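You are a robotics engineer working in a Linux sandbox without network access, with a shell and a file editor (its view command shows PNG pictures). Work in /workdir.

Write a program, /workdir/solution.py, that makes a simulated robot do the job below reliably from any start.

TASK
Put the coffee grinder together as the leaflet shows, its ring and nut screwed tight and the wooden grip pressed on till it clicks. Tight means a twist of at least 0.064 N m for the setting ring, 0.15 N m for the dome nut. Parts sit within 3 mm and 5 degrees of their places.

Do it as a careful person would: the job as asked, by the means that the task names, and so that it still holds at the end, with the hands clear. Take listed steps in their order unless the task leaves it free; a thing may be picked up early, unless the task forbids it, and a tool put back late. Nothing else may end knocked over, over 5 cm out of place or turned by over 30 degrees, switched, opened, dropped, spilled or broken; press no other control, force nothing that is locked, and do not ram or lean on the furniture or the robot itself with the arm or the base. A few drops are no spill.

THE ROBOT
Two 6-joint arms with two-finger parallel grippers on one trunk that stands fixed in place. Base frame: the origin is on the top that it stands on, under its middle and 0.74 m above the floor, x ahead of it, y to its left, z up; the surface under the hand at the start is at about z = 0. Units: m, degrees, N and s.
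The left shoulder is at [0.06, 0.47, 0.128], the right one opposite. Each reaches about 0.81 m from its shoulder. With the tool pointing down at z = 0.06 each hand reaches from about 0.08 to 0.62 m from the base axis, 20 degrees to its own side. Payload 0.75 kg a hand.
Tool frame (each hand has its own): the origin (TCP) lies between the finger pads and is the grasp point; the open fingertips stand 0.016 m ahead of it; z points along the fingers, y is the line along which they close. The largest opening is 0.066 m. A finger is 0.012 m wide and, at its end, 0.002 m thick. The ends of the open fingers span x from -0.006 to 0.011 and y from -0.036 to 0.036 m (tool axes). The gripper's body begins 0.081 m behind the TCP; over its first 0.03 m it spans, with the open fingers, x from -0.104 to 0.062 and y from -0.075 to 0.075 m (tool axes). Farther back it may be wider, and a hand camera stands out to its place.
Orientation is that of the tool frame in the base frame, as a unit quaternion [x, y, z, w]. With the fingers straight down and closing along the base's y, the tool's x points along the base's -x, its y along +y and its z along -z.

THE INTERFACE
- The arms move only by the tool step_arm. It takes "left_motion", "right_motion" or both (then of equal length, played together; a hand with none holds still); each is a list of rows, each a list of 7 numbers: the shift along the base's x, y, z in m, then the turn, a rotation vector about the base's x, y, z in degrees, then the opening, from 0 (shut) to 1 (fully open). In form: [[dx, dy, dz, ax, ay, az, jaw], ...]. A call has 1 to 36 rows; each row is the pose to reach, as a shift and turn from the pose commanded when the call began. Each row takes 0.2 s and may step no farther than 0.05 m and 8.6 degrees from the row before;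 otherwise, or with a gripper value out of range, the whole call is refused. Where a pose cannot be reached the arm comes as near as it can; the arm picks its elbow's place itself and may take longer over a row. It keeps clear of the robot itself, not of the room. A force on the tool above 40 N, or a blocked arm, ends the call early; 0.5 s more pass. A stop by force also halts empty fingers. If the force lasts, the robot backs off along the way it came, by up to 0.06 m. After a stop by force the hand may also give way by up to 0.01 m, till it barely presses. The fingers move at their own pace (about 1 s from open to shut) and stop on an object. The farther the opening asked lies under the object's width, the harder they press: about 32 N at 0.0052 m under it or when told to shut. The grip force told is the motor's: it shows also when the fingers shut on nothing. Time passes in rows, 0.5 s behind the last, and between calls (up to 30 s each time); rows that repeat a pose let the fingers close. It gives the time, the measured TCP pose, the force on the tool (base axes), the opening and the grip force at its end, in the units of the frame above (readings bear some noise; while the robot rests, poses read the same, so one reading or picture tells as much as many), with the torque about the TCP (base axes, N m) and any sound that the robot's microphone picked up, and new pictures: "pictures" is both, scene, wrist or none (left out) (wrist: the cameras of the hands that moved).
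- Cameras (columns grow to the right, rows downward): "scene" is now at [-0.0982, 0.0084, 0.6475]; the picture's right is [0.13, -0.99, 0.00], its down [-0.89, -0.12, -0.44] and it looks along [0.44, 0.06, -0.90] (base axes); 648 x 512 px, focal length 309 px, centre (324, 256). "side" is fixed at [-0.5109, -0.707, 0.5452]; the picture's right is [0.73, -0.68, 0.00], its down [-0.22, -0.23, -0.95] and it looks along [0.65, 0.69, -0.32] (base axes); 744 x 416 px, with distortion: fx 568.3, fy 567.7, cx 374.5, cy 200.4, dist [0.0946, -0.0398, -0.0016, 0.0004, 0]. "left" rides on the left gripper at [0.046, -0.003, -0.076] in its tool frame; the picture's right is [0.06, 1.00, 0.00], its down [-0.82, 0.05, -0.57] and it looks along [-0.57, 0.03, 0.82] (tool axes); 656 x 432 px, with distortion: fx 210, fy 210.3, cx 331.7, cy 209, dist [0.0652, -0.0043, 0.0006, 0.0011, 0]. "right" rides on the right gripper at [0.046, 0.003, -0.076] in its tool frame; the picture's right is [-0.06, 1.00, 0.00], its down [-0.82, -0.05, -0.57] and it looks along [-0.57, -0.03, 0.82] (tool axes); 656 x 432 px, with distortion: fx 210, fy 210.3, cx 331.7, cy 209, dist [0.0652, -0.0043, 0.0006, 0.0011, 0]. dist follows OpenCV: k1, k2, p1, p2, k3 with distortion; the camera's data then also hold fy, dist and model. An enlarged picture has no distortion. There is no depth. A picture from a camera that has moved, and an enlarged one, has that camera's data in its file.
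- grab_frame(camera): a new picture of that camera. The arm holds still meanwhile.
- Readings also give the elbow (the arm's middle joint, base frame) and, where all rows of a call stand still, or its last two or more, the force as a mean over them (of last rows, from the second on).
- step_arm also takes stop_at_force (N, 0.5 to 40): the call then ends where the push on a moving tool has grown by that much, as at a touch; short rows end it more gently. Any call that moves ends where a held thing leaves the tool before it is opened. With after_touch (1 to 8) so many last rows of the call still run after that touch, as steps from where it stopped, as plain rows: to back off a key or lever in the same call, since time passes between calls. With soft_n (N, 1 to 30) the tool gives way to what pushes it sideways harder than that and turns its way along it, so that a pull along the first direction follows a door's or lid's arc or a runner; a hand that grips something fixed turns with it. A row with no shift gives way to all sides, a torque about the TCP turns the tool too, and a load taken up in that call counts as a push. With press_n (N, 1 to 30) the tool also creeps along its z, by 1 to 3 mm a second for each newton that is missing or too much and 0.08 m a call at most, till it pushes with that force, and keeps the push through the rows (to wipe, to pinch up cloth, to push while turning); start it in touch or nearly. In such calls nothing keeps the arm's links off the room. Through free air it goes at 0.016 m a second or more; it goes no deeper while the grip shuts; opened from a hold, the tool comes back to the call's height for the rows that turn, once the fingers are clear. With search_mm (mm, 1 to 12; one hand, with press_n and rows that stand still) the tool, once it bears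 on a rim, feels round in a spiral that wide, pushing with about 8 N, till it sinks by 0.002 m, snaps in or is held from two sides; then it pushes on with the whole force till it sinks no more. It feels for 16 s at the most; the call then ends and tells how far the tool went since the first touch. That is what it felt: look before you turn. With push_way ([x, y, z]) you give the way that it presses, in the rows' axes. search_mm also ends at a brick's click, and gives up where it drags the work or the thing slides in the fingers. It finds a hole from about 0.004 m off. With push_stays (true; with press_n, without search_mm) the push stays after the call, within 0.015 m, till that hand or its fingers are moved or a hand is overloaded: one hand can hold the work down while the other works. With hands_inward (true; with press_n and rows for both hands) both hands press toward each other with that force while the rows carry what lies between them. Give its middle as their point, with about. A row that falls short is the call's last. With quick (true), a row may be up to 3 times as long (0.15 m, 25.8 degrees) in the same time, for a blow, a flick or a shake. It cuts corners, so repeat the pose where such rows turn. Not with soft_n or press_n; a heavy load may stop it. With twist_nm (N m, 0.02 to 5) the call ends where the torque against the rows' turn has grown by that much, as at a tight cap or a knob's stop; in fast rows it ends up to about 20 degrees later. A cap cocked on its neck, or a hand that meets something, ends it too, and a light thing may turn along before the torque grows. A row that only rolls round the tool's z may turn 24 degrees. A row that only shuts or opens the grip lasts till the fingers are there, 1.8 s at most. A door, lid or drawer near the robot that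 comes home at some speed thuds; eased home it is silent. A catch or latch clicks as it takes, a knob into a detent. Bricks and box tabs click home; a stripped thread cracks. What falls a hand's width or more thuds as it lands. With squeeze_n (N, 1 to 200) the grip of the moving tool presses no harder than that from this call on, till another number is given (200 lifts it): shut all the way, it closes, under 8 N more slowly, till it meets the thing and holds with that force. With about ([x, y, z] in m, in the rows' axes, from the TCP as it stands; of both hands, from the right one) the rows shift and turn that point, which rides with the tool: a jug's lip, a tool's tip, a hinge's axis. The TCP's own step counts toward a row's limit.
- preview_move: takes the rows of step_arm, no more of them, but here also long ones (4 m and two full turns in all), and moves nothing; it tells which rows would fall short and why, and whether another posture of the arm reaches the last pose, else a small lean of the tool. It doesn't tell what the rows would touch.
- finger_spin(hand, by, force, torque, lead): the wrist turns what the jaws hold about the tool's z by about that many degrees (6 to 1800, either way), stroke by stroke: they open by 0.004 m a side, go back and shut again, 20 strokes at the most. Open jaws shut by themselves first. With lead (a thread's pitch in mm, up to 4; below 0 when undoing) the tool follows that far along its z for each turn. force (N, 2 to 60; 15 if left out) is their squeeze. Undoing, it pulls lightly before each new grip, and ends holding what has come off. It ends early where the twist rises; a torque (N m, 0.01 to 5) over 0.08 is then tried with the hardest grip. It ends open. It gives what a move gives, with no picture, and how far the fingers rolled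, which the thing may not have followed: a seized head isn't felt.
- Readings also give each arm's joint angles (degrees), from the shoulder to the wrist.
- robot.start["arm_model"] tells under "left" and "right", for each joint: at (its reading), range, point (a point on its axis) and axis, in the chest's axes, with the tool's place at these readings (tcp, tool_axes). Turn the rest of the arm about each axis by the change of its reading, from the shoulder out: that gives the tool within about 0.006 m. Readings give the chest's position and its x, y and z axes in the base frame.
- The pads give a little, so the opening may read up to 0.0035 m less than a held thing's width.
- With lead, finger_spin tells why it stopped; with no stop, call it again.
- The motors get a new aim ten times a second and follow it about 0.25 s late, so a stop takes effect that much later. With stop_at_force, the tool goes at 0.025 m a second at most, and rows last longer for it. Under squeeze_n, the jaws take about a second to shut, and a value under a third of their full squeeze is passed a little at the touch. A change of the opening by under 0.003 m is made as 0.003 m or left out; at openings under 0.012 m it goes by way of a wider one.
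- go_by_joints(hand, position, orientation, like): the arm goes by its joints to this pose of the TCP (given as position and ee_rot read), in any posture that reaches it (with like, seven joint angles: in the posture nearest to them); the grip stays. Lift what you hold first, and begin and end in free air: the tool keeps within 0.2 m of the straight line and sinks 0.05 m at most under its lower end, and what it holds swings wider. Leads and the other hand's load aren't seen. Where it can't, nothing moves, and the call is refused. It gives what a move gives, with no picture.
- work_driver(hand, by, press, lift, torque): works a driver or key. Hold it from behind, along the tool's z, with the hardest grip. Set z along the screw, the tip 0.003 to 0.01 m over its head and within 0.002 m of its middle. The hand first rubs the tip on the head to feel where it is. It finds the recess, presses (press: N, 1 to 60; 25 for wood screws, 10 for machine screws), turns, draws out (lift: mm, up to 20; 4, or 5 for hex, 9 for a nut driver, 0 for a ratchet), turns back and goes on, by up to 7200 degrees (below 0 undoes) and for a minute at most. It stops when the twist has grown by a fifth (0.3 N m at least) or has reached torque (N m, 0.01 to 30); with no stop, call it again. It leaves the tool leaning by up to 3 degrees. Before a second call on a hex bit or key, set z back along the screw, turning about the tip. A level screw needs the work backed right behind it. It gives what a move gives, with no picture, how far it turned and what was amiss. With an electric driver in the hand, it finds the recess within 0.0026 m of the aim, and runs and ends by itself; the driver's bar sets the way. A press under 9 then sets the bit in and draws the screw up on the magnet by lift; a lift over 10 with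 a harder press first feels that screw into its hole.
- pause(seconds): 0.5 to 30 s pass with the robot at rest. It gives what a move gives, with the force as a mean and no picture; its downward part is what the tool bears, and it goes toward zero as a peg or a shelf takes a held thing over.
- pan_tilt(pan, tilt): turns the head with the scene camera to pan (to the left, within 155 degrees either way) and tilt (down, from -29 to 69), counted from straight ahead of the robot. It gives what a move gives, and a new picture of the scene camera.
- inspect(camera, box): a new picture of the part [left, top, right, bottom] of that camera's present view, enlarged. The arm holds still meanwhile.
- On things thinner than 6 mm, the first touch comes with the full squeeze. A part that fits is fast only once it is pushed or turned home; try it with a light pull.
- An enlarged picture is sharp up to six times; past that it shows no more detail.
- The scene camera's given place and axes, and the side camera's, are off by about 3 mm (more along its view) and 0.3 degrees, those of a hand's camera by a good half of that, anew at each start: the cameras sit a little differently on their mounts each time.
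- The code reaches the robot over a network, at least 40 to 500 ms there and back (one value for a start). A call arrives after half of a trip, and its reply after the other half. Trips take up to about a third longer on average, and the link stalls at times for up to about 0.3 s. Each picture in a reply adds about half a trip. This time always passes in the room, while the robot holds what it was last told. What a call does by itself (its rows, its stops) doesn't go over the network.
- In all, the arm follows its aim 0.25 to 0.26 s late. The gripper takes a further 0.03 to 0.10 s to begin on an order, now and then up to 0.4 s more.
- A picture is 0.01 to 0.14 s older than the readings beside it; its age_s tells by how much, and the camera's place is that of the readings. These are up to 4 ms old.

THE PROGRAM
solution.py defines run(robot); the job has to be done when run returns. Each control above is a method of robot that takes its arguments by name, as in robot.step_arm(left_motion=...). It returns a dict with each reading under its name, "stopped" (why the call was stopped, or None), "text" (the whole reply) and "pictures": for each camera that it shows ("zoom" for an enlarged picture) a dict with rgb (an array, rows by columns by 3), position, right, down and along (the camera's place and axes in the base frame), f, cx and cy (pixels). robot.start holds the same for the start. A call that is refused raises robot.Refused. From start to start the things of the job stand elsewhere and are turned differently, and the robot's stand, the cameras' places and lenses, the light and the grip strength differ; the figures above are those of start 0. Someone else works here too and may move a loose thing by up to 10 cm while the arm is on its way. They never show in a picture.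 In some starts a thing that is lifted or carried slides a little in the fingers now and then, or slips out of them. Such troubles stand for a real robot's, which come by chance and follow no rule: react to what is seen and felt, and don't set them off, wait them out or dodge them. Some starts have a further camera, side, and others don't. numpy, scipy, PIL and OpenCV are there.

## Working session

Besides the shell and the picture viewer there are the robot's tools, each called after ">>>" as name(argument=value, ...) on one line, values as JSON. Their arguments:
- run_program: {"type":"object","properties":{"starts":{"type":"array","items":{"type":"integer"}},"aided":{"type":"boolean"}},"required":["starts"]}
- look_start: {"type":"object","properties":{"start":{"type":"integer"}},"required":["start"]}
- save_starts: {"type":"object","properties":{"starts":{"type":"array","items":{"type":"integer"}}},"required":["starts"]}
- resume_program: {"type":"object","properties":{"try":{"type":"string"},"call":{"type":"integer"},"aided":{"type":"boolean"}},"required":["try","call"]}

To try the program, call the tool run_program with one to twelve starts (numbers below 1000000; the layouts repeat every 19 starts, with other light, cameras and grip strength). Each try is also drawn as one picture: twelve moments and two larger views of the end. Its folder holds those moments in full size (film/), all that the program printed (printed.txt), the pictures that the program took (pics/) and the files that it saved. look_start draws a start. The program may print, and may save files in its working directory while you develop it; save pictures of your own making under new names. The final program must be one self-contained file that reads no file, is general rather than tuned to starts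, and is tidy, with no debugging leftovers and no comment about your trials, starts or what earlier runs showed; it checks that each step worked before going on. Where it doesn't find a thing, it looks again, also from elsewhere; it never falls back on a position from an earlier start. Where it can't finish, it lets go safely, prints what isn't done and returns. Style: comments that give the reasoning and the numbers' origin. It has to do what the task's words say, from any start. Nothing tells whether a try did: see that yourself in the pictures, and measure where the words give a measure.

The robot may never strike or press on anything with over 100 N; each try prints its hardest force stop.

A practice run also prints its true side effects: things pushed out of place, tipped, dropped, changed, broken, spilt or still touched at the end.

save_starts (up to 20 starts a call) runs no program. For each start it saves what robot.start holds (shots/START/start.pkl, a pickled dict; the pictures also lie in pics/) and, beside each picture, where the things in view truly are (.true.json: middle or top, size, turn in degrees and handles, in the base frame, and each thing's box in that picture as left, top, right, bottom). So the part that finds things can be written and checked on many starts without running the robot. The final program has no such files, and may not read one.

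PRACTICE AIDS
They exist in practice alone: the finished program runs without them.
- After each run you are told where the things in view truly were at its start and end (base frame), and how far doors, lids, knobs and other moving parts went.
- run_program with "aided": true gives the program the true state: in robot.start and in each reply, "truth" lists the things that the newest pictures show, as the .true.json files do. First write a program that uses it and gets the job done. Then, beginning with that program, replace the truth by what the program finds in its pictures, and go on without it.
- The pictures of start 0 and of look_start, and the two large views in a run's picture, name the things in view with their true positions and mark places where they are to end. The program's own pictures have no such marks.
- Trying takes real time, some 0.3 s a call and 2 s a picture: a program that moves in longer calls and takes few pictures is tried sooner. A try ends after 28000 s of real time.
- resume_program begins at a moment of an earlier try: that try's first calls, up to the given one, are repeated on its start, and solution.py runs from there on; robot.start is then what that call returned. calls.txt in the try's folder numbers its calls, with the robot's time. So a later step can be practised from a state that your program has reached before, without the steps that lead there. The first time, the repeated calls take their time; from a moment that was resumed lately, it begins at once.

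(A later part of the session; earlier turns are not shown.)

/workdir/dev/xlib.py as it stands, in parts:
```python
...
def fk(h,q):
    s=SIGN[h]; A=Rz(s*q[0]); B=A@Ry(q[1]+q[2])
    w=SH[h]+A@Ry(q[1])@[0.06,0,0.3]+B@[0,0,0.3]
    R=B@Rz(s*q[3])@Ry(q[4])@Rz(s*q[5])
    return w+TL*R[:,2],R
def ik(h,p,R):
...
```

```bash
cd /workdir/dev; cat > a4.py <<'EOF'
from xlib import *
import sys
np.set_printoptions(precision=2,suppress=True,linewidth=200)
for run in sys.argv[1:]:
  L=pickle.load(open(f'../runs/{run}/log.pkl','rb')); h='left'; print(run)
  for e in L:
    st=e['state']; p=np.array(st[h+'_position']); R=Rot.from_quat(st[h+'_ee_rot']).as_matrix()
    if e['tag'] in('relax','gbj'): print(e['tag'],deg(ik(h,p,R)-ik(h,*e['cmd'][h])))
    if 'Q' not in e or e['tag'][0]=='j': continue
    q=ik(h,p,R); qt=e['Q'][-1]
    print(f"{e['tag']:5s}{len(e['Q'])}",'want',deg(qt-e['q0']),'err',deg(q-qt),'xyz',((p-fk(h,qt)[0])*1000).round(1))
EOF
python3 a4.py 007_start18 | sed 's/  */ /g' | head -48;  python3 a4.py 007_start7 | sed 's/  */ /g' | sed -n '1,4p;14,32p'
```

```text
007_start18
gbj [ 4.2 -0.95 16.05 -0.06 -14.24 -52.15]
relax [-0.04 1.18 0.68 -0.04 -0.27 0.43]
f0 4 want [-0.03 -1.3 0.18 -0.05 -0.16 -0.34] err [-0.02 1.19 0.51 0.1 -0.32 -0.12] xyz [ -0.2 -0. -12.4]
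f0 4 want [ 0.02 -1.19 -0.51 -0.1 0.32 0.12] err [-0.01 1.17 0.58 -0. -0.32 -0.05] xyz [ -0.1 0.4 -12.6]
rand 6 want [-0.31 -1.28 0.39 0.02 -0.04 -0.11] err [-0.06 1.35 0.51 0.05 0.19 -0.25] xyz [ -0.7 1.6 -13.6]
rand 4 want [ 0.55 -1.98 0.4 -0.05 -0.47 0.75] err [ 0.09 1.67 0.39 -0.02 0.04 -0.1 ] xyz [ -0.9 0.2 -15.5]
rand 6 want [-0.27 -1.22 -1.04 0.02 0.16 -0.07] err [-0.22 1.21 -0.03 0.25 0.25 -0.43] xyz [ 0.8 0.4 -9.7]
rand 4 want [ 0.07 -0.62 -1. -0.25 0.19 0.28] err [ 0. 0.66 0.32 -0.22 0.05 0.23] xyz [ 0.1 1.2 -7. ]
rand 6 want [ 0.35 -0.88 0.62 0.22 -0.77 0.13] err [ 0.02 0.85 1.01 0.12 -0.22 0.23] xyz [ -1.9 1.9 -12.2]
rand 4 want [-0.47 -0.49 -1.68 -0.12 0.53 -0.68] err [-0.3 0.4 0.64 -0.08 -0.22 -0.49] xyz [ 1.5 2.7 -6.6]
rand 6 want [ 0.78 -0.73 -0.29 0.08 0.21 0.97] err [-0.06 0.78 -0.04 0.24 0.18 0.24] xyz [-0.3 -0.2 -6.1]
rand 4 want [-0.41 -1.48 0.56 -0.24 0.01 -0.71] err [-0.06 1.43 0.65 -0.04 0.03 -0.15] xyz [ -0.4 1.7 -14.9]
rand 6 want [ 1.44 -0.49 -1.43 0.04 -0.18 1.54] err [ 0. 0.38 0.67 -0.01 -0.38 0.06] xyz [-0.5 0.8 -6.6]
rand 4 want [-1.12 -0.75 -0.31 0.01 0.39 -1.19] err [-0.05 0.8 0.21 -0.07 0.06 -0.08] xyz [ 0.3 0.7 -7.7]
rand 6 want [-0.46 0.86 -2.48 0.07 0.54 -0.43] err [-0.06 1.19 0.24 0.14 0.06 -0.11] xyz [ -0.2 0.3 -11.1]
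rand 4 want [-0.27 -2.22 0.78 -0.14 -0.05 -0.22] err [ 0.02 1.52 0.64 -0.06 -0.31 0.08] xyz [ -0.1 0.3 -15.8]
rand 6 want [ 0.9 -1.65 -0.09 0.06 -0.11 0.84] err [ 0.2 1.45 -0.05 0.25 -0.23 0.25] xyz [ -1.1 -3. -11.7]
rand 4 want [-0.29 -1.45 0.2 -0.25 0.07 -0.34] err [ 0.16 1.51 0.68 -0.33 0.08 -0.02] xyz [ -1.2 1.6 -15.8]
rand 6 want [-0.16 -1.59 -0.67 0.33 -0.01 0.02] err [-0.08 1.27 0.14 -0. 0.03 0.13] xyz [ 0.7 0.2 -11.1]
rand 4 want [ 0. -1.42 0.18 0. -0.19 -0.22] err [-0.01 1.35 0.59 -0.1 -0.19 -0.09] xyz [ -0.1 0.8 -14.1]
rand 6 want [-0.1 -1.46 -0.58 0.1 0.29 -0.02] err [-0.12 1.52 0.02 0.15 0.2 -0.07] xyz [ 0.5 0.1 -12.5]
rand 4 want [ 0.28 -1.65 0.34 -0.15 -0.43 0.23] err [ 0.13 1.36 0.87 -0.13 -0.33 0.2 ] xyz [ -1.3 0.8 -15.6]
rand 6 want [-0.19 -0.84 -1.95 0.13 0.89 -0.26] err [-0.13 0.74 0.05 -0.08 0.03 -0.06] xyz [ 1.2 0.6 -6.3]
rand 4 want [ 0.23 -0.8 0.28 0.08 -0.3 0.17] err [ 0.11 0.92 0.53 0.1 -0.07 0.16] xyz [ -1.7 0.3 -10.3]
rand 6 want [-0.22 -1.18 0. -0.1 -0.2 -0.27] err [-0.17 1.09 0.1 -0.27 -0. -0.09] xyz [ 2.1 1. -9.4]
rand 4 want [ 0.3 -1.22 0.01 0.27 0.03 0.22] err [-0.02 1.21 0.21 -0. 0.02 0.04] xyz [ 0.1 0.2 -10.9]
rand 6 want [-0.15 -1.14 -0.09 0. -0.21 -0.21] err [-0.18 1.16 -0.34 0.03 0.2 -0.22] xyz [ 1.9 -0.4 -7.8]
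rand 4 want [ 0.15 -1.26 0.23 -0.03 0.01 0.19] err [-0.03 1.22 0.31 0. 0.17 -0.07] xyz [ -0.4 1. -11.5]
z 4 want [ 0.14 -0.89 1.04 -0. -1.84 0.17] err [ 0.07 0.84 0.24 -0.01 0.1 0.03] xyz [-0.9 0.5 -8.1]
z 4 want [-0.07 -1.04 -3.76 0.01 3.62 -0.03] err [-0.18 1.1 0.35 -0.06 -0.11 0.14] xyz [ 1.4 0.9 -10.8]
z 4 want [ 0.18 -0.9 3.17 0.06 -3.6 -0.14] err [ 0.07 0.84 0.42 -0. 0.18 0.03] xyz [-1.5 1.3 -9. ]
z 4 want [-0.07 -1.03 -3.94 0. 3.54 -0.03] err [-0.29 1.04 -0.27 -0.02 0.41 -0.23] xyz [ 2.3 1. -7.1]
z 4 want [ 0.29 -0.85 3.79 0.02 -4.12 0.23] err [ 0.03 0.83 0.36 -0. 0.25 -0.01] xyz [-1.2 1.5 -8.6]
z 4 want [-0.03 -1.02 -3.88 0. 3.47 0.01] err [ 0.01 1.04 -0.21 -0.11 0.4 -0.03] xyz [ 0.4 -0. -7.4]
big 4 want [-0.15 -2.35 0.03 0.13 -0.26 -0.41] err [ 0.02 1.25 0.3 0.04 -0.21 0.02] xyz [ 0.1 -0.7 -11.5]
big 4 want [ 0.18 -2.01 0.32 -0.83 -0.59 0.33] err [ 0.41 0.76 0.83 -0.46 -0.14 0.79] xyz [-2.4 1.3 -9.8]
big 4 want [-0.13 0.44 -1.81 0.3 0.96 -0.13] err [-0.07 1.19 -0. 0.05 0.21 -0.17] xyz [ 0.6 -0.2 -9.9]
big 4 want [ 0.11 -0.14 -1.11 -0.16 0.5 -0.6 ] err [ 0.13 0.23 0.45 0.07 -0.09 -0.01] xyz [-1.6 -0.1 -4.1]
big 4 want [-0.09 -2.42 0.15 -0.09 -0.33 0.4 ] err [ 0.03 1.73 0.26 -0.04 0.13 0.43] xyz [ -0.3 0.3 -15.4]
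big 4 want [-0.43 -1.98 0.05 0.04 0.21 0.03] err [ 0.24 0.7 0.89 -0.03 -0.03 0.18] xyz [-4. -0.1 -7.6]
big 4 want [ 0.21 -1.53 0.27 -0.22 -0.44 -0.21] err [ 0.52 0.13 0.76 -0.27 -0.05 0.27] xyz [-2.9 -0.1 -5. ]
big 4 want [ 0.17 0.1 -0.75 -0.02 0.21 -0.02] err [-0.05 0.67 0.15 0.11 0.18 -0.14] xyz [-0.6 0. -4.1]
big 4 want [-0.19 0.21 -0.69 0.12 -0.07 0.46] err [-0.06 1.12 -0.01 0.02 -0.07 0.28] xyz [ 1.6 -0.1 -5.3]
big 4 want [ 0.17 0.07 -0.27 -0.05 -0.37 0.5 ] err [-0.03 1. -0.15 0.03 -0.11 0.23] xyz [ 1.6 -0.4 -4.4]
big 4 want [ 0.37 0.02 -0.88 -0.03 -0.38 -0.2 ] err [ 0.04 0.09 0.19 -0.21 -0.18 0.15] xyz [ 0.1 0.5 -1.8]
big 4 want [ 0.16 -0.02 -1.01 -0.19 0.4 0.34] err [ 0.08 0.27 0.24 -0.19 0.01 -0.04] xyz [-0.4 0.6 -3.5]
big 4 want [-0.26 -1.92 0.28 0.25 -0.53 -0.5 ] err [-0.04 0.79 0.52 0.15 0.09 -0.29] xyz [-1.4 1.6 -9. ]
007_start7
gbj [ 8.83 2.96 8.37 0. -11.49 -49.46]
relax [-0.09 0.48 -0.03 0.04 0.32 -0.02]
f0 4 want [ 0.1 -0.36 0.79 0.03 -0.84 0.03] err [ 0.22 0.4 0.57 -0. -0.05 0.03] xyz [-2.3 1. -5.7]
rand 6 want [ 1.73 0.06 -0.61 -0.2 -0.52 1.94] err [-0. 1.22 0.03 -0.02 -0.17 -0.18] xyz [ 0.7 -1. -8.6]
rand 4 want [-1.32 -1.62 0.28 0.02 0.26 -1.14] err [-0.24 0.79 0.97 -0.02 0.08 -0.42] xyz [ -0.7 4.4 -10.4]
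rand 6 want [-0.4 0.65 -2.56 0.02 0.06 -0.22] err [-0.09 1.08 0.18 0. 0.17 -0.27] xyz [ 0.1 0.9 -8.5]
rand 4 want [-0.29 -2.03 0.5 -0. 0.1 -0.1 ] err [-0.12 1.13 0.62 -0.05 0.09 -0.2 ] xyz [ -0.3 2.5 -11. ]
rand 6 want [ 1.21 -1.16 -0.23 0.05 -0.45 1.29] err [-0.17 1.06 0.15 0.31 -0.19 -0.31] xyz [ 0.5 -0.6 -8.1]
rand 4 want [ 0.06 -1.04 -0.01 -0.31 0.03 0.2 ] err [ 0.07 1.02 0.17 -0.15 -0.05 0.01] xyz [ 0.1 -0.1 -7.9]
rand 6 want [-0.07 -1.1 -0.18 0.15 0.14 -0.01] err [-0.09 0.85 0.41 0.17 -0.04 0.06] xyz [-0.5 0.9 -8. ]
rand 4 want [-0.01 -0.98 -0.16 -0.17 -0.08 -0.15] err [-0.1 0.94 0.04 0.04 -0.21 -0.29] xyz [ 1.1 -0.7 -6.7]
rand 6 want [-0.03 -1.05 -0.05 -0.04 0.33 0.16] err [ 0.04 1. 0.1 -0.05 -0.02 0.22] xyz [ 0.1 -0.3 -7.4]
rand 4 want [ 0.15 -1.09 0.17 0.05 -0.16 -0.03] err [-0.01 1.03 0.73 0.18 -0.28 0.03] xyz [ -1.3 1.1 -10.8]
rand 6 want [-0.07 -0.62 -1.55 -0.18 0.69 -0.11] err [-0.36 0.61 -0.08 0.03 0.24 -0.45] xyz [ 2. 1.3 -3.8]
rand 4 want [ 0.48 -0.63 0.35 -0.03 -0.48 0.57] err [ 0. 0.64 0.74 -0.04 -0.04 -0.08] xyz [-1.3 2.3 -8.2]
rand 6 want [-0.13 -0.85 -0.32 0.04 -0.16 -0.05] err [-0.09 0.83 -0.12 -0.02 -0.04 -0.27] xyz [ 1.2 -0.7 -5.1]
rand 4 want [ 0.24 -0.94 0.17 0.02 0.11 0.42] err [-0.1 0.93 0.77 -0.01 0.14 0.07] xyz [ -1.1 3.2 -10.3]
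rand 6 want [-0.11 -0.86 -0.65 0.01 -0.34 -0.28] err [-0.06 0.76 -0.06 0.14 0.01 -0.27] xyz [ 0.3 -0.7 -5. ]
rand 4 want [ 0.02 -0.88 -0.05 -0.14 0.21 0.23] err [ 0.08 0.93 0.36 -0.09 -0.05 0.16] xyz [-0.6 0.6 -8.2]
z 4 want [ 0.05 -0.43 0.87 0.09 -1.67 -0.04] err [ 0.19 0.41 0.8 0.37 -0.1 0.19] xyz [-3.8 1.3 -6.9]
z 4 want [-0.19 -1.01 -3.86 -0.37 3.77 -0.19] err [ 0.09 0.89 0.25 -0.21 -0.1 0.04] xyz [ 0.1 -0. -7.4]
z 4 want [-0.09 -0.28 2.81 0.21 -3.57 -0.04] err [ 0.06 0.36 0.81 0.21 -0.1 0.19] xyz [-2.6 2.1 -6.6]
```

```bash
cd /workdir; ls; ls dev runs; wc -l dev/*.py; cat dev/geo.py; cat dev/xlib.py
```

```text
dev
pics
runs
shots
solution.py
start0
dev:
a1.py
a4.py
data.py
e1.py
e2.py
e3.py
e4.py
geo.py
kin1.py
parts0.py
sfit.py
t1.py
vis.py
xlib.py

runs:
002_start0
003_start0
004_start0
004_start19
005_start0
006_start1
006_start11
006_start18
006_start3
006_start6
006_start7
007_start18
007_start3
007_start7
    9 dev/a1.py
   11 dev/a4.py
   21 dev/data.py
   18 dev/e1.py
   44 dev/e2.py
   43 dev/e3.py
   51 dev/e4.py
   91 dev/geo.py
   34 dev/kin1.py
   81 dev/parts0.py
   68 dev/sfit.py
   21 dev/t1.py
  275 dev/vis.py
   85 dev/xlib.py
  852 total
import numpy as np
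import cv2
from scipy.spatial.transform import Rotation

rad, deg, norm = np.radians, np.degrees, np.linalg.norm
MM = 0.001
UP = np.array([0.0, 0.0, 1.0])


# ---------------------------------------------------------------------------------------------
# Poses, as 4 x 4 matrices
# ---------------------------------------------------------------------------------------------

def rot(vector):
    return cv2.Rodrigues(np.asarray(vector, float))[0]


def rotvec(matrix):
    return Rotation.from_matrix(matrix[:3, :3]).as_rotvec()


def pose(position=(0, 0, 0), axes=None):
    out = np.eye(4)
    out[:3, 3] = position
    if axes is not None:
        out[:3, :3] = axes
    return out


def rx(angle):
    c, s = np.cos(angle), np.sin(angle)
    return np.array([[1, 0, 0], [0, c, -s], [0, s, c]])


def ry(angle):
    c, s = np.cos(angle), np.sin(angle)
    return np.array([[c, 0, s], [0, 1, 0], [-s, 0, c]])


def rz(angle):
    c, s = np.cos(angle), np.sin(angle)
    return np.array([[c, -s, 0], [s, c, 0], [0, 0, 1]])


def inv(frame):
    return pose(-frame[:3, :3].T @ frame[:3, 3], frame[:3, :3].T)


def apply(frame, points):
    return np.asarray(points, float) @ frame[:3, :3].T + frame[:3, 3]


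def shifted(frame, shift):
    return pose(frame[:3, 3] + shift, frame[:3, :3])


def nudged(frame, step, about=None):
    """The frame after a shift step[:3] and a turn step[3:] about a point (its origin if none is given)."""
    about = frame[:3, 3] if about is None else about
    turn = rot(step[3:])
    return pose(turn @ (frame[:3, 3] - about) + about + step[:3], turn @ frame[:3, :3])


def gap(start, end):
    """The step that takes one frame to another, in the form that nudged() takes."""
    return np.r_[end[:3, 3] - start[:3, 3], rotvec(end[:3, :3] @ start[:3, :3].T)]


def wrap(angle, period=2 * np.pi):
    return (angle + period / 2) % period - period / 2


def unit(vector):
    return np.asarray(vector, float) / (norm(vector, axis=-1, keepdims=True) + 1e-12)


def bearing(vector):
    return np.arctan2(vector[1], vector[0])


def yaw_of(frame):
    return bearing(frame[:3, 0])


def lean_of(frame):
    return np.arccos(np.clip(frame[2, 2], -1, 1))


def turn_between(a, b):
    """The shortest rotation that takes the direction a to the direction b."""
    return rot(unit(np.cross(a, b)) * np.arctan2(norm(np.cross(a, b)), np.dot(a, b)))
import numpy as np, pickle, time, os
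from scipy.spatial.transform import Rotation as Rot
SIGN={'left':-1,'right':1}
SH={'left':np.array([0.06,0.47,0.128]),'right':np.array([0.06,-0.47,0.128])}
def Rz(a):
    c,s=np.cos(a),np.sin(a); return np.array([[c,-s,0],[s,c,0],[0,0,1.]])
def Ry(a):
    c,s=np.cos(a),np.sin(a); return np.array([[c,0,s],[0,1.,0],[-s,0,c]])
def Rx(a):
    c,s=np.cos(a),np.sin(a); return np.array([[1.,0,0],[0,c,-s],[0,s,c]])
rad=np.radians; deg=np.degrees
TL=0.1997
def fk(h,q):
    s=SIGN[h]; A=Rz(s*q[0]); B=A@Ry(q[1]+q[2])
    w=SH[h]+A@Ry(q[1])@[0.06,0,0.3]+B@[0,0,0.3]
    R=B@Rz(s*q[3])@Ry(q[4])@Rz(s*q[5])
    return w+TL*R[:,2],R
def ik(h,p,R):
    s=SIGN[h]; w=p-TL*R[:,2]-SH[h]
    psi=np.arctan2(w[1],w[0]); r=np.hypot(w[0],w[1]); d=np.linalg.norm(w)
    a=np.hypot(0.06,0.3); b=0.3; off=np.arctan2(0.06,0.3)
    c=(d*d-a*a-b*b)/(2*a*b)
    if abs(c)>1: return None
    e=np.arccos(c); up=np.arctan2(r,w[2])-np.arctan2(b*np.sin(e),a+b*np.cos(e))
    q2=up-off; q3=e+off
    M=(Rz(psi)@Ry(q2+q3)).T@R
    q5=np.arccos(np.clip(M[2,2],-1,1)); q4=np.arctan2(M[1,2],M[0,2]); q6=np.arctan2(M[2,1],-M[2,0])
    return np.array([s*psi,q2,q3,s*q4,q5,s*q6])
def down(yaw=0,tilt=0):
    # yaw: heading that tool -x points to; tilt: fingers lean toward the heading
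    return Rz(rad(yaw))@Ry(rad(180-tilt))
class X:
    def __init__(s,robot):
        s.r=robot; s.last=robot.start; s.log=[]; s.cmd={}; s.jaw={'left':1,'right':1}
        for h in SIGN: s.cmd[h]=s.pose(h)
        s.t0=time.time()
    def pose(s,h):
        return np.array(s.last[h+'_position']),Rot.from_quat(s.last[h+'_ee_rot']).as_matrix()
    def q(s,h):
        q=s.last[h+'_joint angles']; return rad([q[0],q[1],q[3],q[4],q[5],q[6]])
    def call(s,name,tag='',**k):
        t=time.time()
        r=getattr(s.r,name)(**k)
        if 'left_position' in r: s.last=r
        s.log.append(dict(name=name,tag=tag,args=k,reply=r,state={a:b for a,b in s.last.items() if a not in('pictures','arm_model')},cmd=dict(s.cmd),dt=time.time()-t))
        return r
    def to(s,h,p,R=None,jaw=None,step=0.03,astep=8,hold=0,tag='',**k):
        p0,R0=s.cmd[h]; p=np.array(p,float)
        if R is None: R=R0
        if jaw is not None: s.jaw[h]=jaw
        rv=Rot.from_matrix(R@R0.T).as_rotvec(degrees=True); d=p-p0
        n=int(max(1,np.ceil(np.linalg.norm(d)/step),np.ceil(np.linalg.norm(rv)/astep)))
        rows=[[*map(float,d*(i+1)/n),*map(float,rv*(i+1)/n),s.jaw[h]] for i in range(n)]
        rows+=[rows[-1]]*hold
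        s.cmd[h]=(p,R)
        r=s.call('step_arm',tag=tag,**{h+'_motion':rows},**k)
        if r['stopped'] or 'reach' in r['text']: print('!!',tag,r['stopped'],[l for l in r['text'].split('\n') if 'reach' in l])
        return r
    def save(s,name='log.pkl'):
        pickle.dump(s.log,open(name,'wb')); print('real',time.time()-s.t0)
def proj(p,X):
    d=np.array(X)-p['position']; z=d@p['along']
    return p['cx']+p['f']*(d@p['right'])/z, p['cy']+p['f']*(d@p['down'])/z
def mount(x,h):
    p,R=np.array(x.r.start[h+'_position']),Rot.from_quat(x.r.start[h+'_ee_rot']).as_matrix()
    c=x.r.start['pictures'][h]
    return R.T@(c['position']-p), R.T@np.column_stack([c['right'],c['down'],c['along']])
def goq(x,h,p,R,jaw=None,tag='',via=None,**k):
    # joint-space interpolation
    p0,R0=x.cmd[h]; q0=ik(h,p0,R0); q1=ik(h,np.array(p,float),R)
    if q1 is None: print('no ik',tag); return None
    if jaw is not None: x.jaw[h]=jaw
    n=1
    while True:
        P=[fk(h,q0+(q1-q0)*i/n) for i in range(n+1)]
        if all(np.linalg.norm(a[0]-b[0])<0.04 and Rot.from_matrix(a[1].T@b[1]).magnitude()<rad(8.3) for a,b in zip(P,P[1:])): break
        n+=1
    P=P[1:]
    while P:
        p0,R0=x.cmd[h]; C=P[:20]; P=P[20:]
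        rows=[[*map(float,a-p0),*map(float,Rot.from_matrix(b@R0.T).as_rotvec(degrees=True)),x.jaw[h]] for a,b in C]
        x.cmd[h]=C[-1]
        r=x.call('step_arm',tag=tag,**{h+'_motion':rows},**({} if P else k))
        if r['stopped'] or 'reach' in r['text']: print('!!',tag,r['stopped'],[l for l in r['text'].split('\n') if 'reach' in l])
    return r
```

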